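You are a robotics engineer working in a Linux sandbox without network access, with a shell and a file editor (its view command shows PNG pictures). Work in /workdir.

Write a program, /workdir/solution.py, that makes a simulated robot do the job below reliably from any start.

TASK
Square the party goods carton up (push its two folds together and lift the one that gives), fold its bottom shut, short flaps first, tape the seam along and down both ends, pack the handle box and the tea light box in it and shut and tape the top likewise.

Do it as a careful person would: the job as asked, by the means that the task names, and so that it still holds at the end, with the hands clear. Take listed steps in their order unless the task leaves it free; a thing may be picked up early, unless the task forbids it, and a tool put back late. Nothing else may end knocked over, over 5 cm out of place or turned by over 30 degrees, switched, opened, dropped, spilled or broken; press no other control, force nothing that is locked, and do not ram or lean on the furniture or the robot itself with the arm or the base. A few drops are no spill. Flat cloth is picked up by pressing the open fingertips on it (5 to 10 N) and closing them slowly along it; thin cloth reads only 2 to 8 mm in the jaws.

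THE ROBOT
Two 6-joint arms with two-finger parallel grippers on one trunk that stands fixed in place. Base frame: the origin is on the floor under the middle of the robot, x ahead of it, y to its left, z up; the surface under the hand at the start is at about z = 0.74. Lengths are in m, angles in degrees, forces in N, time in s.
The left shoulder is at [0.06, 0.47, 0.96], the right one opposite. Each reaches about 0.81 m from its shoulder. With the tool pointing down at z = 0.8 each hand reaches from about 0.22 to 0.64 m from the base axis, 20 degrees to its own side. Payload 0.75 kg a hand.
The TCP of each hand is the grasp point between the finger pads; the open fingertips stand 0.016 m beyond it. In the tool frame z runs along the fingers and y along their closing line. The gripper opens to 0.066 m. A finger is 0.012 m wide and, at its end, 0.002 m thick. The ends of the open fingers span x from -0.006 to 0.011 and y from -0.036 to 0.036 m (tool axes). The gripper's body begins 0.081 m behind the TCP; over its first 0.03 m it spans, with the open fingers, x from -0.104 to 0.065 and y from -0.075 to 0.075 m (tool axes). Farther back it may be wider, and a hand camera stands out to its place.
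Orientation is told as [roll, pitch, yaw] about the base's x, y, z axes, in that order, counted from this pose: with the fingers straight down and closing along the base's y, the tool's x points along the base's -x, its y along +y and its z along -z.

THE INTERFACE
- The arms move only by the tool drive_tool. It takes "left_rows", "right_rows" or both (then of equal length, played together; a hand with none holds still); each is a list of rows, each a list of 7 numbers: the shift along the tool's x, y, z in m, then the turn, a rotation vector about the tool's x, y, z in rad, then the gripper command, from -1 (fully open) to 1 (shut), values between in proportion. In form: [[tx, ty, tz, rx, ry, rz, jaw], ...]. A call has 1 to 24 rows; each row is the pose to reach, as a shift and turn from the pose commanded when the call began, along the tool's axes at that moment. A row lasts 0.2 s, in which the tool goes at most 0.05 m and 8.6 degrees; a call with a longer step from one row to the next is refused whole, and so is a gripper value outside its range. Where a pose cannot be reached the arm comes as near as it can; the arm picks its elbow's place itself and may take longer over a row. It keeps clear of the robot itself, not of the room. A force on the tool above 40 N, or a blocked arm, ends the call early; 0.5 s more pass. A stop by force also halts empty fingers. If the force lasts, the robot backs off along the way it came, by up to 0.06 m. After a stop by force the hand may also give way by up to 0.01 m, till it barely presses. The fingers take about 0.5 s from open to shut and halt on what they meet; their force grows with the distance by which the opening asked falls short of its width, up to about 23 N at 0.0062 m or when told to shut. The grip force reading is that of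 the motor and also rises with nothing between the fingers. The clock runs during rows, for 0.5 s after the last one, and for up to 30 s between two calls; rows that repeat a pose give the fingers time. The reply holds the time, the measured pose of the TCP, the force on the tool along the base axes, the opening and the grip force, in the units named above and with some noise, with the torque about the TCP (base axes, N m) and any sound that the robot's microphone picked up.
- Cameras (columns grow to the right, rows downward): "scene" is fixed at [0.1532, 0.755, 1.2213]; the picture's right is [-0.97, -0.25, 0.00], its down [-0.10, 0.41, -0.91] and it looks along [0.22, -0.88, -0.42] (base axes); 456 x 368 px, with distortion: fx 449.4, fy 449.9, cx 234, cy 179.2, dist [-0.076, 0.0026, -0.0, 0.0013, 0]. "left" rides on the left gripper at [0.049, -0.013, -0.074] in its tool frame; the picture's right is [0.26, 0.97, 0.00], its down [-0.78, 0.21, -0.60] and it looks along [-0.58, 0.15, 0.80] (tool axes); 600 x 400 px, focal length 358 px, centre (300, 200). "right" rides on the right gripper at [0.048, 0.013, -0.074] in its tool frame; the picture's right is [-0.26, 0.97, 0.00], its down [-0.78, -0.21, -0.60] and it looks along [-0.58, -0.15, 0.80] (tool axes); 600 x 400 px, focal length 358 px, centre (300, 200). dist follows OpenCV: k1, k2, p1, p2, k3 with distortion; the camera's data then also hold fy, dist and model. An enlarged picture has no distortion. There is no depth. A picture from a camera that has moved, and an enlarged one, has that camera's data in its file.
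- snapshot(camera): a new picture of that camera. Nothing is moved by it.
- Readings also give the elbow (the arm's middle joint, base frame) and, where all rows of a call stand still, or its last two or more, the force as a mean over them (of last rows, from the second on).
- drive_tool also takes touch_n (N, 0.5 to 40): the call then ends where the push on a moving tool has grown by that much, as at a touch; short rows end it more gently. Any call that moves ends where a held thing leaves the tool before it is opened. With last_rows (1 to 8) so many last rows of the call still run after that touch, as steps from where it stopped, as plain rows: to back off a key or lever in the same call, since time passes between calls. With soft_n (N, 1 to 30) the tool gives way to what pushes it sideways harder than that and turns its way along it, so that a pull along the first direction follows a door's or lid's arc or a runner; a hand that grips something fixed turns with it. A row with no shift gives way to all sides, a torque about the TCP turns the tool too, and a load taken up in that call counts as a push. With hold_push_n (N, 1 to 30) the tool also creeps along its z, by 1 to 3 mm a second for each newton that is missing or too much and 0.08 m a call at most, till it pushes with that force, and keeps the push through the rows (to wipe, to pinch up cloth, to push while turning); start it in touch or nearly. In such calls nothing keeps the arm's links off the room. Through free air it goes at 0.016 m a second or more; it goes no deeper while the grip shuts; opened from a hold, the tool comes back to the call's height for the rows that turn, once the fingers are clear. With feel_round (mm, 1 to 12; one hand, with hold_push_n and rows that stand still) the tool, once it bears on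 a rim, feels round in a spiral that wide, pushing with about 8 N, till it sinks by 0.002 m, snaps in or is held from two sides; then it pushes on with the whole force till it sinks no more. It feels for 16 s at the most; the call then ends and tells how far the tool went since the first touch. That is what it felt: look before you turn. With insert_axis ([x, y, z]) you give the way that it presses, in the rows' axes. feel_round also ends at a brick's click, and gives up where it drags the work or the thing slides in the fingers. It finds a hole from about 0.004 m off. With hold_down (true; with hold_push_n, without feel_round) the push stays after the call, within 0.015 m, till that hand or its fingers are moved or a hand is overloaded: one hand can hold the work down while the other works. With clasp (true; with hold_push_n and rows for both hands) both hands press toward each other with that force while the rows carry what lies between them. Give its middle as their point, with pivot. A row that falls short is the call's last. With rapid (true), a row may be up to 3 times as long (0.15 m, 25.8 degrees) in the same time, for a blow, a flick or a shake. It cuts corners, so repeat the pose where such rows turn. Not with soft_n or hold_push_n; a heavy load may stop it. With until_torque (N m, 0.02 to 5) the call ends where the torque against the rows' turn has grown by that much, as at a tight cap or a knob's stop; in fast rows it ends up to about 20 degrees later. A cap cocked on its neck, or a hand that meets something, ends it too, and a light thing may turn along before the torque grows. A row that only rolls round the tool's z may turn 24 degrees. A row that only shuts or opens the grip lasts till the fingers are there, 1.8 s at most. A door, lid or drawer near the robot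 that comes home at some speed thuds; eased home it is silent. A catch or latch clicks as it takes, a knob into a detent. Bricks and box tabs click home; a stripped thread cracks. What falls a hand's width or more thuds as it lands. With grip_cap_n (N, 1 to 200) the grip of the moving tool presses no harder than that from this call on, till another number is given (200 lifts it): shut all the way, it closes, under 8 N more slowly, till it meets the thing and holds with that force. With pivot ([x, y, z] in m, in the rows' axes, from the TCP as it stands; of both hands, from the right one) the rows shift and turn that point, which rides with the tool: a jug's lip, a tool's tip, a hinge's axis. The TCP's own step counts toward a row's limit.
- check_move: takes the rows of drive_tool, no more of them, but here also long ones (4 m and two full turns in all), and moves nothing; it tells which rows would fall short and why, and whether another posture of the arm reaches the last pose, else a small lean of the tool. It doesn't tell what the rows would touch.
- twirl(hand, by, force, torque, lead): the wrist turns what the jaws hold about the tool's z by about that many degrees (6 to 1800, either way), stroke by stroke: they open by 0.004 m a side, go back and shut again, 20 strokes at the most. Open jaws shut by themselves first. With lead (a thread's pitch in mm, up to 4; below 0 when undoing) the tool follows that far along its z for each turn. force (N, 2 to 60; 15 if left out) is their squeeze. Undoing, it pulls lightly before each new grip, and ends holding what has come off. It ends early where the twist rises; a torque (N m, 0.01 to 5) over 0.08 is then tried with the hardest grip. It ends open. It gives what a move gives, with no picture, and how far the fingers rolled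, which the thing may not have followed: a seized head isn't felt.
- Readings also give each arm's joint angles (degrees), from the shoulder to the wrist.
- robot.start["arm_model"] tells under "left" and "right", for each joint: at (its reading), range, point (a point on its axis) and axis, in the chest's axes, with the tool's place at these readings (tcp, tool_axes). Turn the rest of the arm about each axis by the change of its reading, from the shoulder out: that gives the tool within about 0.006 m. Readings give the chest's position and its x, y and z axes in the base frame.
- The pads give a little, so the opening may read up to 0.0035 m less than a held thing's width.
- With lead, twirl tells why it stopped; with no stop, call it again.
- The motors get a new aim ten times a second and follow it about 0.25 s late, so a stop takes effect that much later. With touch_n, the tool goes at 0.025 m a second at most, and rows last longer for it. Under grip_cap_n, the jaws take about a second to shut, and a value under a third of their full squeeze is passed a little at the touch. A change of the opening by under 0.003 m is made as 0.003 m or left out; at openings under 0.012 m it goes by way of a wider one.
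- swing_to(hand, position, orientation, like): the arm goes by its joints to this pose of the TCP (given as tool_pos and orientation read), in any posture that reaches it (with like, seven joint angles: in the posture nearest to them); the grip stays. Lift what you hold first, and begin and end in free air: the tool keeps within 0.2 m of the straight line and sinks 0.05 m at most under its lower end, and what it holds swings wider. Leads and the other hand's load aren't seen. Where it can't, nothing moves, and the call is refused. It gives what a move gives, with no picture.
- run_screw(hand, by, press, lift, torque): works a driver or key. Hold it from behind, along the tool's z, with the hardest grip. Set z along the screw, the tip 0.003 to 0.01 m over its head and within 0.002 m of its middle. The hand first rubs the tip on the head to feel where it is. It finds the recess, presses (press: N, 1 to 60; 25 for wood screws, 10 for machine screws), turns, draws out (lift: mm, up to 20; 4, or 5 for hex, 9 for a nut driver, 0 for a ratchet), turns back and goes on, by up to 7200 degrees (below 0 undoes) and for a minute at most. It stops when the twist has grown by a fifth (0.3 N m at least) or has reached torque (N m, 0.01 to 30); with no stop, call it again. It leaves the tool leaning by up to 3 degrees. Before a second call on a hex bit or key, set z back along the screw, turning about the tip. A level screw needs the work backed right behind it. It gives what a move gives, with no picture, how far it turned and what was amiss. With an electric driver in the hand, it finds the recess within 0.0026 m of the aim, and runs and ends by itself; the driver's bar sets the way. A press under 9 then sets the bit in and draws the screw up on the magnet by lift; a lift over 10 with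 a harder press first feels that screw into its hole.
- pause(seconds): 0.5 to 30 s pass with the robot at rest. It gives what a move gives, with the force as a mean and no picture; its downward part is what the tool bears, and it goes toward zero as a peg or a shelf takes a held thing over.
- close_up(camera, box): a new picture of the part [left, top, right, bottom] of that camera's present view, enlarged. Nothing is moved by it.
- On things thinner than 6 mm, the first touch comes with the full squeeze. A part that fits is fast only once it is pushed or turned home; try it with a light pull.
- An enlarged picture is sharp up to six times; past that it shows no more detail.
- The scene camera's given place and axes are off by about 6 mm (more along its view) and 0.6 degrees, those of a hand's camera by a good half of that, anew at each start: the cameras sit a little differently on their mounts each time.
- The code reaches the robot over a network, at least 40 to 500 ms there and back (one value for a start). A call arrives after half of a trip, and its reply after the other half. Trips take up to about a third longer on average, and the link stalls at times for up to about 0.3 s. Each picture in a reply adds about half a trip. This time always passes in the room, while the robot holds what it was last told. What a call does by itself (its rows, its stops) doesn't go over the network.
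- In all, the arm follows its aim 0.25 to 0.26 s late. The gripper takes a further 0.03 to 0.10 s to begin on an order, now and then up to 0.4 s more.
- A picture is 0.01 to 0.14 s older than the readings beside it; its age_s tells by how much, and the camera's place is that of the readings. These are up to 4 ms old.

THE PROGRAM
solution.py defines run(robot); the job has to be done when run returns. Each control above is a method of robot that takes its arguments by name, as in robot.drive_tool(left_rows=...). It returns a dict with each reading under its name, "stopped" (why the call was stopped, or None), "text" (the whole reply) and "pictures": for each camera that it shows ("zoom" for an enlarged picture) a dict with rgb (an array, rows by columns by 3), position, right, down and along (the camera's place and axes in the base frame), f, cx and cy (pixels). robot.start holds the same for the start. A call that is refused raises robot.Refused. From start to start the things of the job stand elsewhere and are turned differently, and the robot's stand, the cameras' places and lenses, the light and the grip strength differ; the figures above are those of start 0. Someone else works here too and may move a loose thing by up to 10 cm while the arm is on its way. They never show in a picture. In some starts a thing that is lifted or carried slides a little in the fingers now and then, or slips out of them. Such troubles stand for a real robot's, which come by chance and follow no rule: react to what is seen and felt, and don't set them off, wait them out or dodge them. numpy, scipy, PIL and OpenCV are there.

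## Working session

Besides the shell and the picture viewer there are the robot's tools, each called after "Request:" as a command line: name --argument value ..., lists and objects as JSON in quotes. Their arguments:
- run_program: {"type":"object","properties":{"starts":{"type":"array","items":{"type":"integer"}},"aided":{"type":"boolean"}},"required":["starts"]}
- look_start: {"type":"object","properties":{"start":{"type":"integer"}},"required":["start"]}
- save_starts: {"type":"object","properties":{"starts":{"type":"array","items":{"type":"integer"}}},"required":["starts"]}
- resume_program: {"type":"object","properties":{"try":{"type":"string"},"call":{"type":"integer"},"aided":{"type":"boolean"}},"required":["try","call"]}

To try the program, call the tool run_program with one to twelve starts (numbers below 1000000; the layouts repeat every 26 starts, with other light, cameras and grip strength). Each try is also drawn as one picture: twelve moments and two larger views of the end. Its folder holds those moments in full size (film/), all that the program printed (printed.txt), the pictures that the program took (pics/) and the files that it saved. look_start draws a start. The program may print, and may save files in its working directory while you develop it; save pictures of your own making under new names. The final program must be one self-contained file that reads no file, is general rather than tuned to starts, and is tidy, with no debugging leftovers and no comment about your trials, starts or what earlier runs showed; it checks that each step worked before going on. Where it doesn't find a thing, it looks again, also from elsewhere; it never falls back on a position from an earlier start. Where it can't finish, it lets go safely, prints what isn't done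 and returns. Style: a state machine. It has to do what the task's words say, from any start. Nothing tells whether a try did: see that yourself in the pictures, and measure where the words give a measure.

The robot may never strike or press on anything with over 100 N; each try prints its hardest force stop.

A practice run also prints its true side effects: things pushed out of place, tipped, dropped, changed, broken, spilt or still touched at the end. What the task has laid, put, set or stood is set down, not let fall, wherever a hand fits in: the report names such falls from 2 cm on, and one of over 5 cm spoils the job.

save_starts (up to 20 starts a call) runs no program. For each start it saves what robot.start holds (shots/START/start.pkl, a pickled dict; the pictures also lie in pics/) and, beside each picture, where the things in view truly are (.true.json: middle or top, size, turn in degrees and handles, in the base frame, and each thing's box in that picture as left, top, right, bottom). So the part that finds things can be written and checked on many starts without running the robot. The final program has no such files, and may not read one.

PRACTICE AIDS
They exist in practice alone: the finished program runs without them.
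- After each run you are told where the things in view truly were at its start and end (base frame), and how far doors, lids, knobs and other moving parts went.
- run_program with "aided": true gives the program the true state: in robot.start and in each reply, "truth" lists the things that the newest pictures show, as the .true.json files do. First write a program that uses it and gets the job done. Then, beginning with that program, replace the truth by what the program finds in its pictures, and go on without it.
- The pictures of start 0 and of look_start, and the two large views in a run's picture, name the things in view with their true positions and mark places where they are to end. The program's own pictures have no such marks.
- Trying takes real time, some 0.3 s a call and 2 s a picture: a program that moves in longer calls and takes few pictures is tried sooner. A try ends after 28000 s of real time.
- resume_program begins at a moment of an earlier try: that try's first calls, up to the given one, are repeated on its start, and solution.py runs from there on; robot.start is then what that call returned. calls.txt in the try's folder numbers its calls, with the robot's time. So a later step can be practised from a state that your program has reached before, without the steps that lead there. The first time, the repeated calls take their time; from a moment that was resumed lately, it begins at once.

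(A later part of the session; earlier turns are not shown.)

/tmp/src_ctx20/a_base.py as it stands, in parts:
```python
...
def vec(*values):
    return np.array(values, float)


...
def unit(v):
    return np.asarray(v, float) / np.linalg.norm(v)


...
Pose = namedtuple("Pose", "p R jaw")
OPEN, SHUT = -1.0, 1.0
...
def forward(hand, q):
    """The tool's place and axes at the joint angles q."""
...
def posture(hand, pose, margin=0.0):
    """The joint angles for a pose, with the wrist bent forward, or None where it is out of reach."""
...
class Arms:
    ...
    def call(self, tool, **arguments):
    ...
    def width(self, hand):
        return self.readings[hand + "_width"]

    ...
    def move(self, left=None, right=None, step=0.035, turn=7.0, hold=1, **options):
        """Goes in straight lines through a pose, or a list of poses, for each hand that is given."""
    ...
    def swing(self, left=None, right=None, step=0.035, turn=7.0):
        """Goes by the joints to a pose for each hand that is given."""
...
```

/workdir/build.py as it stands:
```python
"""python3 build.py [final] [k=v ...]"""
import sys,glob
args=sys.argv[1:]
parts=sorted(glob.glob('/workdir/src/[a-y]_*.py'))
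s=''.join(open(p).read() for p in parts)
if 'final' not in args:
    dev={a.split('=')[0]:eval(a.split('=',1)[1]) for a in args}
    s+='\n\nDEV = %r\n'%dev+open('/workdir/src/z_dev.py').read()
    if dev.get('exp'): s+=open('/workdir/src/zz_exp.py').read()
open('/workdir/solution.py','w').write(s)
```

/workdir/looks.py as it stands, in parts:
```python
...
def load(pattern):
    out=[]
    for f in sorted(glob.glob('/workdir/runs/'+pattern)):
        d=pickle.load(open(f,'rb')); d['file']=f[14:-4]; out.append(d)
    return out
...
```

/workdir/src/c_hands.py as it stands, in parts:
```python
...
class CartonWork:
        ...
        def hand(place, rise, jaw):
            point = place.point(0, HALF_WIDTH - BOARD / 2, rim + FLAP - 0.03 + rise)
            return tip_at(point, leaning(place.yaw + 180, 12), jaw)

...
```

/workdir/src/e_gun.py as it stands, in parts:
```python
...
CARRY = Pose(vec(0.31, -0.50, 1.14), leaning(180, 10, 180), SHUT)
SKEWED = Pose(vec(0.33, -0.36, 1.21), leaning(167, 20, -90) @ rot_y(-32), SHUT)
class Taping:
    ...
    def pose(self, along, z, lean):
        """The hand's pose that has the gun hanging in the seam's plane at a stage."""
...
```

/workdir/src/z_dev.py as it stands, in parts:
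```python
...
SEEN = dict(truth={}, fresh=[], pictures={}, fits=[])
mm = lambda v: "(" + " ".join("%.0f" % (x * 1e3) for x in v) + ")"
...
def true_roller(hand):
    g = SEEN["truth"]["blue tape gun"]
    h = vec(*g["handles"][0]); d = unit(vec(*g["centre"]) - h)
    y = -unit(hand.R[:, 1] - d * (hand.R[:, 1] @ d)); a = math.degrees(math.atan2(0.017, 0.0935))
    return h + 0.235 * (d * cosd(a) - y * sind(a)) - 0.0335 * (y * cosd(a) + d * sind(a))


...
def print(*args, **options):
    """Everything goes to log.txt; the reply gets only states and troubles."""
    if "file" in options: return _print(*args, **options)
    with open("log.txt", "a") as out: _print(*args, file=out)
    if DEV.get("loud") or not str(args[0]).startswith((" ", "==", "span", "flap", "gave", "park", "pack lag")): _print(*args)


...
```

Request:
resume_program --try "136_start120" --call 650 --aided true

```text
start 120: the program ran to its end; ended at 1306 s after 39 calls; force stops 0; side effects: tape gun is still touched; picture: runs/138_start120/film.png
truly, at the start (base frame, m): party goods carton middle [0.336, -0.152, 0.742], turned -78.0 degrees; handle box middle [0.441, 0.188, 0.759], turned -85.0 degrees; party goods carton inside top [0.283, -0.163, 0.828], turned -78.0 degrees; tea light box middle [0.284, 0.082, 0.758], turned 57.0 degrees; party goods carton back top flap middle [0.472, -0.297, 0.752], turned to 0.0 degrees (shut 90.0, open 0.0); party goods carton back wall middle [0.37, -0.318, 0.752], turned to 178.0 degrees (shut 90.0, open 0.0); party goods carton left top flap middle [0.427, -0.097, 0.749], turned to 0.0 degrees (shut 90.0, open 0.0); party goods carton left wall middle [0.329, -0.117, 0.749], turned to 2.0 degrees (shut 90.0, open 0.0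); party goods carton front top flap middle [0.438, -0.131, 0.742], turned to 0.0 degrees (shut 90.0, open 0.0); party goods carton back bottom flap middle [0.269, -0.339, 0.752], turned to 0.0 degrees (shut 90.0, open 0.0); party goods carton left bottom flap middle [0.231, -0.137, 0.749], turned to 0.0 degrees (shut 90.0, open 0.0); party goods carton front bottom flap middle [0.234, -0.172, 0.742], turned to 0.0 degrees (shut 90.0, open 0.0); carton leaflet middle [0.762, -0.312, 0.873], turned -87.0 degrees; blue tape gun middle [0.524, -0.621, 0.769], turned 1.0 degrees
truly, at the end (base frame, m): party goods carton middle [0.379, -0.194, 0.802], turned 166.0 degrees; blue tape gun middle [0.346, -0.482, 1.043], turned 3.0 degrees; party goods carton back wall middle [0.415, -0.024, 0.802], turned to 92.2 degrees (shut 90.0, open 0.0); party goods carton back top flap middle [0.404, -0.066, 0.863], turned to 90.3 degrees (shut 90.0, open 0.0); party goods carton right top flap middle [0.321, -0.088, 0.857], turned to 92.9 degrees (shut 90.0, open 0.0); party goods carton left top flap middle [0.473, -0.129, 0.859], turned to 90.1 degrees (shut 90.0, open 0.0); party goods carton right wall middle [0.279, -0.079, 0.802], turned to 87.8 degrees (shut 90.0, open 0.0); party goods carton front top flap middle [0.389, -0.152, 0.863], turned to 90.2 degrees (shut 90.0, open 0.0)
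truly, parts that move: party goods carton back top flap turns from 90 (shut) to 0 (open) degrees: 0 at the start, 0 to 90.3 on the way, 90.3 at the end; party goods carton back wall turns from 90 (shut) to 0 (open) degrees: 178 at the start, 92.2 to 178 on the way, 92.2 at the end; party goods carton left top flap turns from 90 (shut) to 0 (open) degrees: 0 at the start, 0 to 90.1 on the way, 90.1 at the end; party goods carton left wall turns from 90 (shut) to 0 (open) degrees: 2 at the start, 2 to 2 on the way, 2 at the end; party goods carton front top flap turns from 90 (shut) to 0 (open) degrees: 0 at the start, 0 to 90.2 on the way, 90.2 at the end; party goods carton back bottom flap turns from 90 (shut) to 0 (open) degrees: 0 at the start, 0 to 0 on the way, 0 at the end; party goods carton left bottom flap turns from 90 (shut) to 0 (open) degrees: 0 at the start, 0 to 0 on the way, 0 at the end; party goods carton front bottom flap turns from 90 (shut) to 0 (open) degrees: 0 at the start, 0 to 0 on the way, 0 at the end
skewed skew 21 elev 77 lean 37 roller (88 46 226) hdl (5 -1 8) ctr (38 -13 96) w22.6 F24 True 1267.0
s0.30 skew 25 elev 66 lean 29 roller (106 30 221) hdl (5 -1 9) ctr (44 -19 92) w21.8 F22 True 1271.5
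s0.34 skew 24 elev 63 lean 28 roller (103 29 223) hdl (5 -1 9) ctr (43 -19 93) w21.8 F21 True 1273.6
s0.38 skew 25 elev 60 lean 27 roller (105 30 222) hdl (5 -1 9) ctr (44 -19 93) w21.8 F21 True 1275.6
s0.42 skew 24 elev 57 lean 26 roller (101 32 223) hdl (5 -1 9) ctr (43 -18 94) w21.8 F22 True 1277.6
s0.46 skew 24 elev 55 lean 25 roller (101 32 223) hdl (5 -0 9) ctr (43 -18 94) w21.8 F22 True 1279.6
s0.50 skew 24 elev 53 lean 24 roller (100 31 224) hdl (5 0 9) ctr (42 -18 94) w21.8 F22 True 1281.6
s0.54 skew 23 elev 52 lean 23 roller (96 33 225) hdl (4 0 9) ctr (41 -17 95) w21.8 F21 True 1283.6
s0.58 skew 18 elev 54 lean 21 roller (77 34 233) hdl (4 -0 9) ctr (33 -17 98) w21.8 F22 True 1285.6
s0.62 skew 16 elev 54 lean 20 roller (70 37 234) hdl (5 -0 9) ctr (31 -16 99) w21.8 F21 True 1287.5
s0.66 skew 12 elev 57 lean 19 roller (55 38 239) hdl (5 1 10) ctr (25 -15 101) w21.8 F21 True 1289.7
s0.70 skew 12 elev 57 lean 18 roller (52 38 240) hdl (4 1 10) ctr (23 -15 102) w21.8 F22 True 1291.7
s0.74 skew 10 elev 60 lean 17 roller (44 39 241) hdl (4 1 10) ctr (20 -14 103) w21.8 F21 True 1293.7
s0.78 skew 9 elev 62 lean 16 roller (40 38 241) hdl (4 1 10) ctr (19 -14 103) w21.8 F22 True 1295.7
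s0.82 skew 8 elev 63 lean 15 roller (38 41 241) hdl (4 1 9) ctr (18 -13 103) w21.8 F21 True 1297.8
s0.86 skew 8 elev 64 lean 14 roller (38 43 241) hdl (5 1 10) ctr (18 -13 102) w21.8 F22 True 1299.8
s0.90 skew 8 elev 67 lean 13 roller (38 40 242) hdl (5 2 10) ctr (18 -13 102) w21.8 F21 True 1301.8
s0.94 skew 9 elev 67 lean 12 roller (41 40 242) hdl (5 2 10) ctr (20 -13 103) w21.8 F21 True 1303.8
s0.98 skew 8 elev 69 lean 11 roller (40 38 242) hdl (6 2 10) ctr (19 -14 103) w21.8 F21 True 1305.7
```

```bash
cd /workdir; cat > src/zz_exp.py <<'E'


def experiment(job):
    arms, work = job.arms, job.gun_work
    def state(tag):
        SEEN["fresh"] = []; arms.call("snapshot", camera="right"); hand = arms.pose("right")
        g = SEEN["truth"]["blue tape gun"]; h = vec(*g["handles"][0]); dw = true_roller(hand) - h; d = dw @ hand.R
        r = (true_roller(hand) - hand.p) @ hand.R
        print(tag, "skew %.0f elev %.0f lean %.0f roller %s hdl %s ctr %s w%.1f F%.0f" % (math.degrees(math.atan2(d[0], d[2])), math.degrees(math.asin(-unit(dw)[2])),
              math.degrees(math.acos(-hand.R[2, 2])), mm(r), mm((h - hand.p) @ hand.R), mm((vec(*g["centre"]) - hand.p) @ hand.R), arms.width("right") * 1e3, arms.readings["right_gripper_force"]), "blue tape gun" in SEEN["fresh"], arms.readings["time_s"])
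    arms.move(right=SKEWED, step=0.025, turn=5); state("skewed")
    a, b = posture("right", SKEWED), posture("right", CARRY)
    for s in [0.25, 0, 0.25, 0, 0.25, 0, 0.3, 0, 0.3, 0.45, 0.3, 0.55, 0.3, 1]:
        try:
            arms.swing(right=Pose(*forward("right", a + (b - a) * s), SHUT), step=0.025, turn=6)
        except Trouble as t:
            print(t); break
        state("s%.2f" % s)
E
python3 build.py "resume=('136_start120',650)" exp=1
```

```text
(no output)
```

Request:
resume_program --try "136_start120" --call 650 --aided true

```text
start 120: the program ran to its end; ended at 1274 s after 6 calls; force stops 0; side effects: none; picture: runs/139_start120/film.png
truly, at the start (base frame, m): party goods carton middle [0.336, -0.152, 0.742], turned -78.0 degrees; handle box middle [0.441, 0.188, 0.759], turned -85.0 degrees; party goods carton inside top [0.283, -0.163, 0.828], turned -78.0 degrees; tea light box middle [0.284, 0.082, 0.758], turned 57.0 degrees; party goods carton back top flap middle [0.472, -0.297, 0.752], turned to 0.0 degrees (shut 90.0, open 0.0); party goods carton back wall middle [0.37, -0.318, 0.752], turned to 178.0 degrees (shut 90.0, open 0.0); party goods carton left top flap middle [0.427, -0.097, 0.749], turned to 0.0 degrees (shut 90.0, open 0.0); party goods carton left wall middle [0.329, -0.117, 0.749], turned to 2.0 degrees (shut 90.0, open 0.0); party goods carton front top flap middle [0.438, -0.131, 0.742], turned to 0.0 degrees (shut 90.0, open 0.0); party goods carton back bottom flap middle [0.269, -0.339, 0.752], turned to 0.0 degrees (shut 90.0, open 0.0); party goods carton left bottom flap middle [0.231, -0.137, 0.749], turned to 0.0 degrees (shut 90.0, open 0.0); party goods carton front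 bottom flap middle [0.234, -0.172, 0.742], turned to 0.0 degrees (shut 90.0, open 0.0); carton leaflet middle [0.762, -0.312, 0.873], turned -87.0 degrees; blue tape gun middle [0.524, -0.621, 0.769], turned 1.0 degrees
truly, at the end (base frame, m): party goods carton back wall middle [0.415, -0.024, 0.802], turned to 92.2 degrees (shut 90.0, open 0.0); party goods carton back top flap middle [0.404, -0.066, 0.863], turned to 90.3 degrees (shut 90.0, open 0.0); party goods carton right top flap middle [0.321, -0.088, 0.857], turned to 92.9 degrees (shut 90.0, open 0.0); party goods carton left top flap middle [0.473, -0.129, 0.859], turned to 90.1 degrees (shut 90.0, open 0.0); party goods carton right wall middle [0.279, -0.079, 0.802], turned to 87.8 degrees (shut 90.0, open 0.0); party goods carton front top flap middle [0.389, -0.152, 0.863], turned to 90.2 degrees (shut 90.0, open 0.0); party goods carton left wall middle [0.515, -0.138, 0.802], turned to 87.8 degrees (shut 90.0, open 0.0)
truly, parts that move: party goods carton back top flap turns from 90 (shut) to 0 (open) degrees: 0 at the start, 0 to 90.3 on the way, 90.3 at the end; party goods carton back wall turns from 90 (shut) to 0 (open) degrees: 178 at the start, 92.2 to 178 on the way, 92.2 at the end; party goods carton left top flap turns from 90 (shut) to 0 (open) degrees: 0 at the start, 0 to 90.1 on the way, 90.1 at the end; party goods carton left wall turns from 90 (shut) to 0 (open) degrees: 2 at the start, 2 to 87.8 on the way, 87.8 at the end; party goods carton front top flap turns from 90 (shut) to 0 (open) degrees: 0 at the start, 0 to 90.2 on the way, 90.2 at the end; party goods carton back bottom flap turns from 90 (shut) to 0 (open) degrees: 0 at the start, 0 to 0 on the way, 0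 at the end; party goods carton left bottom flap turns from 90 (shut) to 0 (open) degrees: 0 at the start, 0 to 0 on the way, 0 at the end; party goods carton front bottom flap turns from 90 (shut) to 0 (open) degrees: 0 at the start, 0 to 0 on the way, 0 at the end
skewed skew 21 elev 77 lean 37 roller (88 46 226) hdl (5 -1 8) ctr (38 -13 96) w22.6 F24 True 1267.0
s0.25 skew 25 elev 70 lean 31 roller (105 31 221) hdl (5 -1 8) ctr (45 -19 93) w21.8 F21 True 1270.9
stopped in row 4 (right hand): the held thing left the tool
```

```bash
cd /workdir; grep -l "side effects" -r runs --include=*.txt | head; sed -n 1,330p src/b_eyes.py
```

```text
# ---------------------------------------------------------------------------- pictures

# Each colour as (log red/green, log blue/green) from grey, and how far it spreads along and across that.
COLOURS = {"mat": ((-0.25, -0.24), 0.10, 0.08), "card": ((0.22, -0.38), 0.11, 0.08), "tape": ((0.42, -0.88), 0.2, 0.1),
           "orange": ((0.74, -0.85), 0.3, 0.11), "purple": ((0.38, 0.62), 0.25, 0.12), "blue": ((-0.5, 0.38), 0.22, 0.12),
           "grey": ((0.03, -0.01), 0.09, 0.08)}


def colour_shares(rgb):
    """How much each pixel looks like each colour, with grey split into "light" and "dark", as on the robot."""
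    level = np.log(cv2.GaussianBlur(rgb.astype(np.float32), (0, 0), 0.7) + 4)
    chroma = level[..., [0, 2]] - level[..., [1]]
    greys = chroma[(np.linalg.norm(chroma, axis=2) < 0.16) & (level[..., 1] > 3.2)]
    chroma = chroma - (np.median(greys, axis=0) if len(greys) > 500 else 0)
    fits = {}
    for name, (centre, along, across) in COLOURS.items():
        a, b = unit(centre)
        offset = (chroma - centre) @ np.array([[a / along, -b / across], [b / along, a / across]])
        fits[name] = (1 + (offset ** 2).sum(axis=2) / 4) ** -4
    total = sum(fits.values()) / np.clip((level.max(axis=2) - 2.6) / 0.5, 1e-6, 1)
    shares = {name: (fit / total).astype(np.float32) for name, fit in fits.items()}
    grey, light = shares.pop("grey"), np.clip((level[..., 1] - 4.65) / 0.3, 0, 1)
    return dict(shares, light=grey * light, dark=grey * (1 - light))


class View:
    """A picture with its camera. A hand's camera is truly turned by some degrees about that hand."""

    def __init__(self, picture, hand_position=None):
        self.position = vec(*picture["position"])
        self.axes = np.array([picture[axis] for axis in ("right", "down", "along")], float).T
        self.focal = vec(picture["f"], picture.get("fy", picture["f"]))
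        self.centre = vec(picture["cx"], picture["cy"]) - 0.5
        self.rgb = np.ascontiguousarray(picture["rgb"])
        if picture.get("dist") is not None:
            matrix = np.block([[np.diag(self.focal), self.centre[:, None]], [UP]])
            self.rgb = cv2.undistort(self.rgb, matrix, vec(*picture["dist"]))
        self.on_hand = hand_position is not None
        self.pivot = hand_position if self.on_hand else self.position
        turn, shift = (math.radians(3), 0.005) if self.on_hand else (math.radians(0.45), 0.005)
        self.slack = vec(turn, turn, turn, shift, shift, shift, 0.6)
        self.shares = colour_shares(self.rgb)
        self.clear = np.ones(self.rgb.shape[:2], np.float32)

    def camera(self, correction=None):
        """The camera's place and axes; a correction holds a turn, a shift and the swelling of outlines."""
        if correction is None:
            return self.position, self.axes
        turn = turned(correction[:3])
        return self.pivot + turn @ (self.position - self.pivot) + correction[3:6], turn @ self.axes

    def pinned(self, correction, shift):
        """This view with its camera corrected, and then free only to shift by about so much."""
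        view = copy.copy(self)
        view.position, view.axes = self.camera(correction)
        view.on_hand, view.slack = False, vec(1e-4, 1e-4, 1e-4, shift, shift, shift, 0.5)
        return view

    def carried(self, seen, carton):
        """This view with its camera moved so that the carton, seen at one place, comes to lie at its own."""
        view = copy.copy(self)
        view.position, view.axes = carton.point(*seen.local(self.position)), rot_z(carton.yaw - seen.yaw) @ self.axes
        return view

    def project(self, points, correction=None):
        position, axes = self.camera(correction)
        local = (points - position) @ axes
        return np.where(local[..., 2:] > 0.02, local[..., :2] / np.maximum(local[..., 2:], 0.02), 9) * self.focal + self.centre

    def rays(self, pixels, correction=None):
        position, axes = self.camera(correction)
        flat = (pixels - self.centre) / self.focal
        return position, np.concatenate([flat, np.ones_like(flat[..., :1])], axis=-1) @ axes.T

    def covers(self, faces, pixels, correction):
        """Which of the pixels show one of the faces."""
        position, rays = self.rays(pixels, correction)
        normals = np.cross(faces[:, 1], faces[:, 2])
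        duals = np.linalg.inv(np.stack([faces[:, 1], faces[:, 2], normals], axis=-1))
        start, step = np.einsum("fij,fj->fi", duals, position - faces[:, 0]), np.einsum("fij,nj->nfi", duals, rays)
        depth = -start[:, 2] / np.where(np.abs(step[..., 2]) > 1e-9, step[..., 2], 1e-9)
        inside = np.abs(start[:, :2] + depth[..., None] * step[..., :2] - 0.5).max(axis=2) <= 0.5
        return (inside & (depth > 0)).any(axis=1)

    def without(self, faces):
        """This view with the faces blanked, so that they speak neither for a thing nor against it."""
        view, (height, width) = copy.copy(self), self.clear.shape
        rest = ~self.covers(faces, np.mgrid[:width, :height].T.reshape(-1, 2), None).reshape(height, width)
        view.shares = {name: share * rest for name, share in self.shares.items()}
        return view

    def evidence(self, colours):
        """How much each pixel speaks for a thing, by the weights in colours; other colours speak against it."""
        others = sum(share for name, share in self.shares.items() if name not in colours)
        return (sum(weight * self.shares[name] for name, weight in colours.items())
                - cv2.morphologyEx(others, cv2.MORPH_OPEN, np.ones((5, 5))))


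def sample(image, pixels):
    """The image's values at the pixels, with 0 outside it."""
    return ndimage.map_coordinates(image, [pixels[..., 1], pixels[..., 0]], order=1, cval=0.0)


# ---------------------------------------------------------------------------- models of the things

# A model gives, for its own measures, a thing's faces in its own frame: each as a corner and two edges.
Model = namedtuple("Model", "faces colours")


def cuboid(low, high):
    low, edges = vec(*low), np.diag(vec(*high) - vec(*low))
    return [(low + far * edges[i], edges[i - 1], edges[i - 2]) for i in range(3) for far in (0, 1)]


def drum(x, y, radius, low, high):
    rim = [vec(x, y, high) + radius * heading(angle) for angle in range(0, 361, 30)]
    return ([(a, b - a, (low - high) * UP) for a, b in zip(rim, rim[1:])]
            + [(rim[i], rim[i + 1] - rim[i], rim[i + 7] - rim[i]) for i in range(6)])


def box_model(name):
    length, width, height = BOX_SIZES[name]
    faces = cuboid((-length / 2, -width / 2, TABLE), (length / 2, width / 2, TABLE + height))
    return Model(lambda: faces, {BOX_COLOURS[name]: 1, "dark": 0.3, "light": -0.5, "tape": 0})


def gun_faces():
    return drum(0, 0, 0.0535, TABLE + 0.005, TABLE + 0.053) + cuboid((-0.188, -0.0365, TABLE + 0.013),
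                                                                     (-0.062, -0.0165, TABLE + 0.045))


def finger_faces(length):
    """The ends of the open fingers, in the tool's frame."""
    return [(vec(-0.0016, side * 0.033, 0.016), vec(0.0102, 0, 0), length * vec(x, side * y, -1))
            for side in (-1, 1) for x, y in ((0.208, 0.423), (0.3, 0), (-0.171, 0))]


def tape_faces():
    """The gun's tape, from the roll to round the roller."""
    low = GUN_ROLLER[2] - TAPE_WIDTH / 2
    route = [vec(0.047, 0.025, low)] + [vec(*GUN_ROLLER[:2], low) + ROLLER_RADIUS * heading(angle)
                                        for angle in range(-150, 31, 45)]
    return [(a, b - a, TAPE_WIDTH * UP) for a, b in zip(route, route[1:])]


def moved(faces, origin, axes):
    faces = np.array(faces) @ axes.T
    faces[:, 0] += origin
    return faces


def tube_faces(opening):
    """The carton on its front wall, opened by an angle; flat, it is the blank."""
    corner, length = vec(0.1225, -FLAP - WALL / 2, TABLE + 0.002), vec(0, 2 * FLAP + WALL, 0)
    long, short = vec(-0.245, 0, 0), vec(-0.173 * cosd(opening), 0, 0.173 * sind(opening) + 0.003)
    return [(corner, long, length), (corner, short, length), (corner + short, long, length),
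            (corner + long, short, length)]


def standing_faces(end, skew, left, right, near, far):
    """The standing carton, out of square by skew, with its upper flaps folded in by these angles."""
    along, across = vec(HALF_LENGTH - 0.001, 0, 0), (HALF_WIDTH - 0.001) * heading(90 + skew)
    corners = [a * along + b * across for a, b in ((1, -1), (1, 1), (-1, 1), (-1, -1), (1, -1))]
    faces = [(corners[0] + TABLE * UP, -2 * along, 2 * across)] if end == "top" else []
    for a, b, angle, lift in zip(corners, corners[1:], (left, near, right, far), (0, BOARD) * 2):
        hinge, inward = a + (RIM[end] + lift) * UP, np.cross(UP, unit(b - a))
        faces += [(hinge, b - a, (TABLE - hinge[2]) * UP),
                  (hinge, b - a, FLAP * (cosd(angle) * UP + sind(angle) * inward))]
    return faces


GUN_MODEL = Model(gun_faces, dict(blue=1, tape=1, orange=1, card=0, dark=0))
CARD = dict(card=1, tape=1, orange=0, dark=0)


def placed(model, values):
    """The model's faces in the base frame; values holds x, y, yaw and the model's own measures."""
    return moved(model.faces(*values[3:]), vec(*values[:2], 0), rot_z(values[2]))


def spots(faces, index, shares):
    return faces[index, 0] + np.einsum("ni,nij->nj", shares, faces[index, 1:])


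# ---------------------------------------------------------------------------- fitting models to pictures

Fit = namedtuple("Fit", "values spread support edges corrections")


def search(model, views, xs, ys, yaws, measures=((),)):
    """Of all these places and measures, those at which most of the model falls on its colours.

    A hand's camera is allowed to see the model somewhat off, as far as it may be turned.
    """
    step, middle = xs[1] - xs[0], vec(xs.mean(), ys.mean(), TABLE)
    maps, allowances = [], []
    for view in views:
        distance = np.linalg.norm(middle - view.position)
        maps.append(cv2.GaussianBlur(view.evidence(model.colours), (0, 0),
                                     0.3 * step * view.focal[0] / distance))
        offsets = np.mgrid[-6:7, -6:7] * step / (view.slack[0] * distance + view.slack[3])
        allowances.append(-0.03 * (offsets ** 2).sum(axis=0))
    shifts = np.stack(np.meshgrid(xs, ys, [0], indexing="ij"), axis=-1)
    random, best = np.random.default_rng(0), (-np.inf, None)
    for own in measures:
        faces = np.array(model.faces(*own))
        ends = np.cumsum(np.linalg.norm(np.cross(faces[:, 1], faces[:, 2]), axis=1))
        points = spots(faces, np.searchsorted(ends, np.linspace(0, ends[-1], 200)), random.beta(0.7, 0.7, (200, 2)))
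        for yaw in yaws:
            cloud = shifts + points @ rot_z(yaw).T
            scores = sum(ndimage.grey_dilation(sample(image, view.project(cloud)).mean(axis=2), structure=allowance)
                         for view, image, allowance in zip(views, maps, allowances))
            if scores.max() > best[0]:
                best = scores.max(), vec(*shifts.reshape(-1, 3)[scores.argmax(), :2], yaw, *own)
    return best[1]


def aim(view, faces, evidence):
    """The correction that turns a hand's camera so that the faces fall on their colours."""
    if not view.on_hand:
        return np.zeros(7)
    cell, span = 4, 11
    coarse = cv2.resize(evidence, None, fx=1 / cell, fy=1 / cell, interpolation=cv2.INTER_AREA)
    rows, columns = np.mgrid[-span:coarse.shape[0] + span, -span:coarse.shape[1] + span]
    pixels = np.stack([columns, rows], axis=-1).reshape(-1, 2) * cell + (cell - 1) / 2
    mask = view.covers(faces, pixels, None).reshape(rows.shape).astype(np.float32)
    scores = cv2.matchTemplate(mask, coarse, cv2.TM_CCORR) / (mask.sum() + 20)
    offsets = np.mgrid[span:-span - 1:-1, span:-span - 1:-1] * cell
    down, right = offsets.reshape(2, -1)[:, (scores - 0.15 * (offsets ** 2).sum(axis=0) / (span * cell) ** 2).argmax()]
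    return np.concatenate([view.axes @ vec(down, -right, 0) / view.focal[0], np.zeros(4)])


def edge_spots(faces, spacing):
    """Points along all the faces' edges: the face, the shares of its two edges, and which edge it follows."""
    found = [(index, np.roll((share, far), edge), edge) for index, face in enumerate(faces) for edge in (0, 1)
             for count in [math.ceil(np.linalg.norm(face[1 + edge]) / spacing)]
             for share in (np.arange(count) + 0.5) / count for far in (0, 1)]
    return [np.array(column) for column in zip(*found)]


def find_outline(view, evidence, faces, edges, correction, reach):
    """Follows the model's outline and looks across it, reach pixels each way, for where the colours end.

    Returns the points on the outline, their outward normals, how far out the colours end, and whether
    that was seen sharply. Where the thing is hidden, only a bound is known, and the offset is what breaks it.
    """
    index, shares, edge = edges
    points = spots(faces, index, shares)
    pixels = view.project(points, correction)
    tangents = view.project(points + 0.01 * faces[index, 1 + edge], correction) - pixels
    normals = tangents[:, ::-1] * (1, -1) / (np.linalg.norm(tangents, axis=1, keepdims=True) + 1e-9)
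    side = (view.covers(faces, pixels - 1.5 * normals, correction).astype(int)
            - view.covers(faces, pixels + 1.5 * normals, correction))
    keep = np.flatnonzero((side != 0) & np.all((pixels > 2) & (pixels < vec(*evidence.shape[::-1]) - 3), axis=1))
    normals = normals[keep] * side[keep, None]
    steps = np.linspace(-reach, reach, 41)
    profiles = sample(evidence, pixels[keep, None] + (steps[:, None] + correction[6]) * normals[:, None])
    sums = (np.cumsum(profiles, axis=1) - profiles / 2) * (steps[1] - steps[0])
    near_best = sums >= sums.max(axis=1, keepdims=True) - 0.35
    inner, outer = steps[near_best.argmax(axis=1)], steps[40 - near_best[:, ::-1].argmax(axis=1)]
    sharp = (outer - inner < 3.5) & (inner > -reach) & (outer < reach)
    return keep, normals, np.where(sharp, (inner + outer) / 2, np.clip(0, inner, outer)), sharp


def fit(model, views, start, slack, reaches=(24, 24, 16, 12, 8, 8, 6, 6, 6)):
    """Moves the model, and the cameras within their slack, till its outline lies on that in the views."""
    maps = [view.evidence(model.colours) for view in views]
    faces = placed(model, start)
    edges = edge_spots(faces, np.ptp(faces[:, 0], axis=0).max() / 35)
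    count = len(start)
    slacks = np.concatenate([slack] + [view.slack for view in views])
    expected = np.concatenate([start, np.zeros(7 * len(views))])
    state = np.concatenate([start] + [aim(view, faces, image) for view, image in zip(views, maps)])
    for reach in reaches:
        faces = placed(model, state[:count])
        nudged = [placed(model, state[:count] + 0.01 * nudge) for nudge in np.diag(slack)]
        normal, pull, agreeing, telling = np.eye(len(state)), (expected - state) / slacks, [], []
        for number, (view, image) in enumerate(zip(views, maps)):
            own = slice(count + 7 * number, count + 7 * number + 7)
            scale = max(1, 0.3 / np.linalg.norm(faces[:, 0].mean(axis=0) - view.position))
            keep, normals, offsets, sharp = find_outline(view, image, faces, edges, state[own], reach * scale)
            normals, offsets = normals / scale, offsets / scale
            index, shares = edges[0][keep], edges[1][keep]
            points = spots(faces, index, shares)
            tried = ([view.project(spots(other, index, shares), state[own]) for other in nudged]
                     + [view.project(points, state[own] + 0.01 * nudge) for nudge in np.diag(view.slack)])
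            slopes = ((np.array(tried) - view.project(points, state[own])) * normals).sum(axis=2).T / 0.01
            slopes[:, -1] = view.slack[-1]
            rows = np.zeros((len(keep), len(state)))
            rows[:, :count], rows[:, own] = slopes[:, :count], slopes[:, count:]
            used = sharp | (offsets != 0)
            weights = used * np.clip(1 - (offsets / (0.8 * reach)) ** 2, 0, 1) ** 2 * 12 / reach / (10 + used.sum() / 15)
            normal += rows.T @ (weights[:, None] * rows)
            pull += rows.T @ (weights * offsets)
            agreeing.append(np.sum(sharp & (np.abs(offsets) < 2.5)))
            telling.append(np.sum(sharp | (np.abs(offsets) >= 2.5)))
        state = state + slacks * np.linalg.solve(normal, pull)
    spread = slack * np.sqrt(np.diag(np.linalg.inv(normal))[:count])
    return Fit(state[:count], spread, sum(agreeing) / (sum(telling) + 5), agreeing, state[count:].reshape(-1, 7))


def around(value, span, step):
    return value + step * np.arange(-round(span / step), round(span / step) + 1)


ALONGS, ACROSSES = around(0, 0.12, 0.001), around(0, 0.075, 0.0005)
CELL_AREA = 0.001 * 0.0005


def from_above(view, image, carton, z):
    """The part of the image that shows the carton's top, in rows along the seam and columns across it."""
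    grid = np.stack(np.meshgrid(ALONGS, ACROSSES, [z], indexing="ij"), axis=-1)[:, :, 0]
    return sample(image, view.project(carton.point() + grid @ rot_z(carton.yaw).T))


def darkness(view, carton, z, size):
    """How much darker the carton's top is in marks of up to this size than around them."""
    level = np.log(from_above(view, view.rgb[..., 0].astype(np.float32), carton, z) + 4)
    return (ndimage.grey_closing(level, size) - level) * from_above(view, view.clear, carton, z)


def on_seam(view, carton, z):
    """The view with its camera moved so that the seam, bare or taped, lies where it should, as far as it shows."""
    tape = from_above(view, view.shares["tape"], carton, z)
    band = 3 * ndimage.uniform_filter1d(tape, 96, axis=1) - 2 * ndimage.uniform_filter1d(tape, 144, axis=1)
    marks = np.minimum(darkness(view, carton, z, (1, 15)), 0.5) + 0.2 * band

    def strength(line):
```

```bash
cd /workdir; python3 - <<'E'
import pickle,glob,cv2,numpy as np
ims=[]
for r,c in (('136_start120',661),('136_start127',None),('132_start29',None),('132_start26',None)):
    fs=sorted(glob.glob('runs/%s/look_*_gun.pkl'%r),key=lambda f:int(f.split('look_')[1].split('_')[0]))
    drop={'136_start120':652,'136_start127':664,'132_start29':344,'132_start26':1170}[r]
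    fs=[f for f in fs if int(f.split('look_')[1].split('_')[0])>drop]
    if not fs: continue
    d=pickle.load(open(fs[0],'rb'))
    print(fs[0],d['truth'].get('blue tape gun'),'blue tape gun' in d['fresh'])
    ims.append(np.hstack([cv2.resize(d['pictures'][k]['rgb'],(480,320)) for k in ('right','scene')]))
cv2.imwrite('view/a.png',np.vstack(ims)[:,:,::-1])
E
```

```text
runs/136_start120/look_661_gun.pkl {'name': 'blue tape gun', 'centre': [0.301, -0.558, 0.789], 'size': [0.307, 0.125, 0.058], 'yaw': 74.0, 'tilt': 90, 'foot_top_z': [0.676, 0.903], 'handles': [[0.276, -0.648, 0.772]]} True
runs/136_start127/look_674_gun.pkl {'name': 'blue tape gun', 'centre': [0.42, -0.5, 0.769], 'size': [0.307, 0.125, 0.058], 'yaw': 75.0, 'tilt': 0, 'foot_top_z': [0.74, 0.798], 'handles': [[0.412, -0.595, 0.769]]} True
runs/132_start29/look_353_gun.pkl {'name': 'blue tape gun', 'centre': [0.217, -0.418, 0.756], 'size': [0.307, 0.125, 0.058], 'yaw': 4.0, 'tilt': 90, 'foot_top_z': [0.599, 0.912], 'handles': [[0.194, -0.419, 0.663]]} True
```

View /workdir/view/a.png

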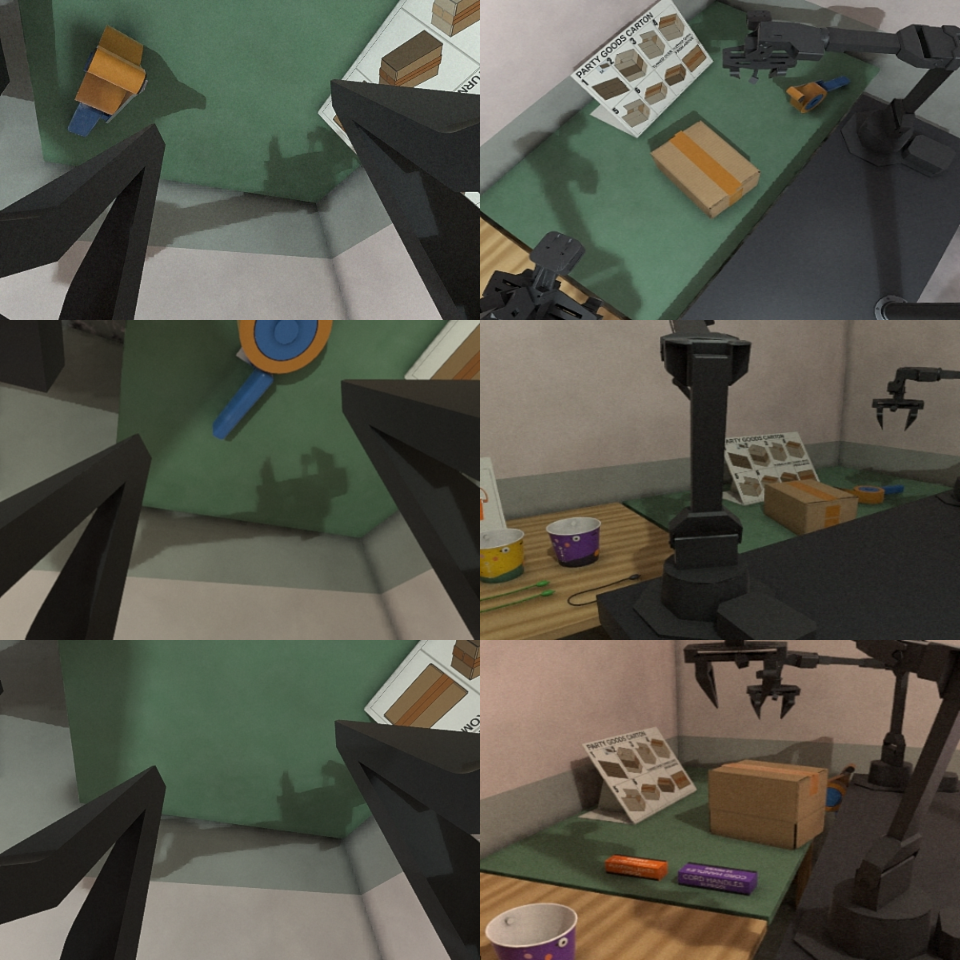

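```bash
cd /workdir; cp -r src /tmp/src_ctx21; sed -n 330,543p src/b_eyes.py
```

```text
    def strength(line):
        columns = (line[0] + sind(line[1]) * ALONGS - ACROSSES[0]) / 0.0005
        unlikely = (line[0] / 0.015) ** 2 + (line[1] / 5) ** 2
        return sample(marks, np.stack([columns, np.arange(len(ALONGS))], axis=-1)).mean() - 0.03 * unlikely

    shift, turn = max(itertools.product(around(0, 0.02, 0.0005), around(0, 6, 0.3)), key=strength)
    print("      seam %.0f %.1f %.2f" % (shift * 1e3, turn, strength((shift, turn))))
    return view.carried(Place(*carton.point(0, shift)[:2], carton.yaw + turn), carton)


def sunk_edge(views, found, end, flap):
    """How sharply all the views show a short flap's free edge at or below the rim, against the carton's dark inside."""
    levels = [np.log(view.rgb.astype(np.float32) + 8).transpose(2, 0, 1) for view in views]

    def steps(angle):
        faces = standing_faces(end, found.values[3], angle, angle, 0, 0)
        hinge, length, width = moved(faces, vec(*found.values[:2], 0), rot_z(found.values[2]))[4 * flap - 7]
        for view, channels, correction in zip(views, levels, found.corrections):
            pixels = view.project(hinge + width + np.linspace(0.2, 0.8, 12)[:, None] * length, correction)
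            across = 3 * unit((pixels[-1] - pixels[0])[::-1] * (1, -1))
            yield np.linalg.norm([np.median(sample(level, pixels + across) - sample(level, pixels - across))
                                  for level in channels])

    return max(min(steps(angle)) for angle in range(81, 121, 2))


Standing = namedtuple("Standing", "place skew short_flaps long_flaps")

# How far the short and the long flaps are folded in at the stages of shutting one end.
UPRIGHT, BROKEN, CREASED, AJAR, SPRUNG, CLOSED = (0, 0), (32, 0), (95, 0), (92, 25), (90, 50), (90, 90)


class Eyes:
    """Finds the things in fresh pictures."""

    def __init__(self, arms):
        self.arms = arms
        self.mounts = {hand: [] for hand in HANDS}
        self.astride = None

    def look(self, cameras=HANDS + ("scene",)):
        views = []
        for camera in cameras:
            picture = self.arms.call("snapshot", camera=camera)["pictures"][camera]
            views.append(self.hand_view(camera, picture) if camera in HANDS else View(picture))
        return views

    def hand_view(self, hand, picture):
        """The open fingers in the first pictures show how far the camera sits off its given place."""
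        pose, mounts = self.arms.pose(hand), self.mounts[hand]
        view = View(picture, pose.p)
        if len(mounts) < 5 and self.arms.width(hand) > 0.065:
            fingers = Model(lambda: moved(finger_faces(0.03), pose.p, pose.R), dict(dark=1))
            found = fit(fingers, [view.pinned(None, 0.004)], np.zeros(3), vec(1e-6, 1e-6, 1e-4))
            if found.support > 0.5:
                mounts.append(found.corrections[0, 3:6] @ pose.R)
        if mounts:
            view.position = view.position + pose.R @ np.median(mounts, axis=0)
        for corner, one, other in moved(finger_faces(0.05), pose.p, pose.R):
            outline = view.project(corner + np.array([0 * one, one, one + other, other])).astype(np.int32)
            cv2.fillConvexPoly(view.clear, outline, 0)
        view.clear = cv2.erode(view.clear, np.ones((17, 17)))
        return view

    @staticmethod
    def locate(name, model, views, starts, slack=(0.03, 0.03, 12), least=0.5, **options):
        """The best fit from these starts, if it is a good one."""
        found = max((fit(model, views, start, vec(*slack), **options) for start in starts), key=lambda one: one.support)
        if found.support < least or sum(found.edges) < 25 or found.spread[:2].max() > 0.015:
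            raise Unseen(f"the {name} is not seen")
        return found

    def gun(self):
        views = self.look(("right", "scene"))
        start = search(GUN_MODEL, views, around(0.5, 0.26, 0.015), around(-0.6, 0.26, 0.015), around(12, 60, 10))
        return Place(*self.locate("tape gun", GUN_MODEL, views, [start]).values)

    def gun_below(self, prior):
        views = self.look(("right",))
        start = search(GUN_MODEL, views, around(prior.x, 0.09, 0.006), around(prior.y, 0.06, 0.006), [prior.yaw])
        return Place(*self.locate("tape gun", GUN_MODEL, views, [start, vec(*prior)]).values)

    def boxes(self, names, cameras=HANDS + ("scene",)):
        views, places = self.look(cameras), {}
        for name in names:
            model = box_model(name)
            start = search(model._replace(colours=dict(model.colours, dark=0)), views,
                           around(0.46, 0.28, 0.015), around(0.16, 0.32, 0.015), range(-90, 90, 15))
            places[name] = Place(*self.locate(name, model, views, [start], least=0.42).values)
        return places

    def box_below(self, name, prior):
        model, views = box_model(name), self.look(("left",))
        start = search(model, views, around(prior.x, 0.04, 0.005), around(prior.y, 0.04, 0.005), around(prior.yaw, 12, 6))
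        return Place(*self.locate(name, model, views, [start, vec(*prior)]).values)

    def packed(self, name, carton):
        """Whether the left hand, from above, sees the box's colour in the carton."""
        (view,), (length, width, height) = self.look(("left",)), BOX_SIZES[name]
        patches = cv2.morphologyEx(np.float32(view.shares[BOX_COLOURS[name]] > 0.6), cv2.MORPH_OPEN, np.ones((5, 5)))
        area = from_above(view, patches, carton, TABLE + 2 * BOARD + height).sum() * CELL_AREA
        print("      colour area", round(area / (length * width), 2))
        return area > 0.2 * length * width

    def fit_lying(self, views, flat):
        model = Model(tube_faces, CARD)
        starts = [search(model, views, around(0.42, 0.2, 0.02), around(-0.12, 0.26, 0.02), around(90, 42, 7),
                         [(opening,)]) for opening in ((2,) if flat else (2, 35, 62, 76))]
        return self.locate("carton", model, views, starts, (0.03, 0.03, 12, 0.5 if flat else 15))

    def fit_standing(self, views, prior, end, stages):
        model = Model(lambda *own: standing_faces(end, *own), CARD)
        starts = [search(model, views, around(prior.x, 0.14, 0.014), around(prior.y, 0.14, 0.014),
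                         around(prior.yaw, 40, 8), [(0, short, short, long, long)]) for short, long in stages]
        return self.locate("carton", model, views, starts, (0.03, 0.03, 12, 6, 25, 25, 10, 10))

    def lying(self, flat):
        """The carton on its side: the middle of the wall that it lies on, and how far it is open."""
        values = self.fit_lying(self.look(), flat).values
        return Place(*values[:3]), values[3]

    def standing(self, prior, end, stages, cameras=HANDS + ("scene",)):
        """The standing carton, which is at one of the stages, with how far it is out of square and its flaps' angles."""
        values = self.fit_standing(self.look(cameras), prior, end, stages).values
        return Standing(Place(*values[:3]), values[3], values[4:6], values[6:])

    def short_flaps(self, prior, end):
        """The standing carton, and whether both its short flaps stay down."""
        views = self.look()
        found = self.fit_standing(views, prior, end, (BROKEN, CREASED))
        print("      sunk", [round(sunk_edge(views[:2], found, end, flap), 2) for flap in (0, 1)])
        return Place(*found.values[:3]), all(sunk_edge(views[:2], found, end, flap) > 0.3 for flap in (0, 1))

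    def stands(self, prior):
        """Whether the opened carton looks more like standing on its end than like lying on its side."""
        views, supports = self.look(), {}
        with contextlib.suppress(Unseen):
            found = self.fit_standing(views, prior, "bottom", [UPRIGHT])
            supports[True] = found.support - 0.005 * np.abs(found.values[4:]).max()
        with contextlib.suppress(Unseen):
            supports[False] = self.fit_lying(views, False).support
        if not supports:
            raise Unseen("the carton is not seen")
        return max(supports, key=supports.get)

    def shut(self, carton, end):
        """The left hand's view of the shut carton, with the camera set right by its outline and its seam."""
        model, views = Model(lambda: standing_faces(end, 0, 90, 90, 90, 90), CARD), self.look(("left",))
        starts = [vec(*carton.point(0, across)[:2], carton.yaw) for across in (0, -0.018, 0.018)]
        found = self.locate("carton", model, views, starts, (0.009, 0.012, 2), least=0.25)
        view = views[0].pinned(found.corrections[0], 1e-4).carried(Place(*found.values), carton)
        return on_seam(view, carton, TOP[end])

    def seam_closed(self, carton, end):
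        """Whether the left hand, astride the seam, sees the long flaps cover the dark gap between the short ones."""
        try:
            view = self.shut(carton, end)
        except Unseen:
            return False
        gap = ndimage.binary_opening(darkness(view, carton, TOP[end], (81, 161)) > 0.7, np.ones((9, 17)))
        return gap[np.ix_(np.abs(ALONGS) < 0.06, np.abs(ACROSSES) < 0.06)].sum() * CELL_AREA < 0.0006

    def roller(self, carton, end, guess):
        """The held gun's roller, as the left hand sees it from astride the seam."""
        view = self.shut(carton, end)
        self.astride = view.position, view.axes
        hand = self.arms.pose("right")
        lid = cuboid((-HALF_LENGTH - 0.004, -HALF_WIDTH, TABLE), (HALF_LENGTH, HALF_WIDTH, TOP[end]))[-1:]
        view = view.without(moved(lid, carton.point(), rot_z(carton.yaw)))

        def held(swing, slide, nod):
            axes = hand.R @ rot_y(swing - 90) @ rot_z(nod) @ rot_x(180)
            return hand.p[2] * UP - axes @ (GUN_GRIP - vec(slide, 0, 0)), axes

        model = Model(lambda *own: moved(tape_faces(), *held(*own)), dict(tape=1, orange=1, card=-0.5, dark=0))
        swing = math.degrees(math.atan2(guess[0], guess[2]))
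        start = search(model, [view], around(hand.p[0], 0.004, 0.004), around(hand.p[1], 0.004, 0.004), [0],
                       itertools.product(around(swing, 30, 2), around(0.005, 0.036, 0.009), [0]))
        values = self.locate("roller", model, [view], [vec(*hand.p[:2], *start[2:])], (0.004, 0.004, 1e-4, 10, 0.015, 3),
                             reaches=(16, 12, 12, 8, 8, 6, 6)).values
        origin, axes = held(*values[3:])
        return vec(*values[:2], 0) + origin + axes @ GUN_ROLLER

    def roller_ahead(self, carton, end, along):
        """How far across the seam the roller is, by the tape over it, which glare may pale to card's colour."""
        (view,) = self.look(("left",))
        view.position, view.axes = self.astride
        grid = np.stack(np.meshgrid([along], ACROSSES, TOP[end] + around(0.024, 0.014, 0.002)), axis=-1)[:, 0]
        tape = sample(view.shares["tape"] + view.shares["orange"] + 0.5 * view.shares["card"],
                      view.project(carton.point() + grid @ rot_z(carton.yaw).T)).mean(axis=1)
        band = 3 * ndimage.uniform_filter1d(tape, 96) - 2 * ndimage.uniform_filter1d(tape, 144)
        print("      band %.2f" % band.max())
        if band.max() < 0.6:
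            raise Unseen("the roller is not seen")
        return vec(along, ACROSSES[band > band.max() - 0.05].mean())

    def roller_on_top(self, carton, end, guess):
        """How far along and across the seam the roller is, by its black end as seen from the left."""
        dark = darkness(self.shut(carton, end), carton, TOP[end], (25, 50)) > 0.8
        window = (np.abs(ALONGS - guess) < 0.04) & (np.abs(ALONGS) < 0.1)
        rows, columns = np.nonzero(dark & window[:, None] & (np.abs(ACROSSES) > 0.003) & (ACROSSES > -0.066))
        if len(rows) < 40:
            raise Unseen("the roller is not seen")
        last = np.argsort(columns)[:20]
        return vec(ALONGS[rows[last]].mean(), ACROSSES[columns[last]].mean() + ROLLER_END)

    def bare_seam(self, carton, end):
        """How much of the shut carton's seam has no tape on it."""
        view = self.shut(carton, end)
        seam = np.ix_(np.abs(ALONGS) < 0.112, np.abs(ACROSSES) < 0.018)
        tape, clear = (from_above(view, image, carton, TOP[end])[seam].mean(axis=1)
                       for image in (view.shares["tape"] + view.shares["orange"], view.clear))
        covered = tape > 0.4
        return 0.001 * np.sum(~covered & (clear > 0.9))
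```

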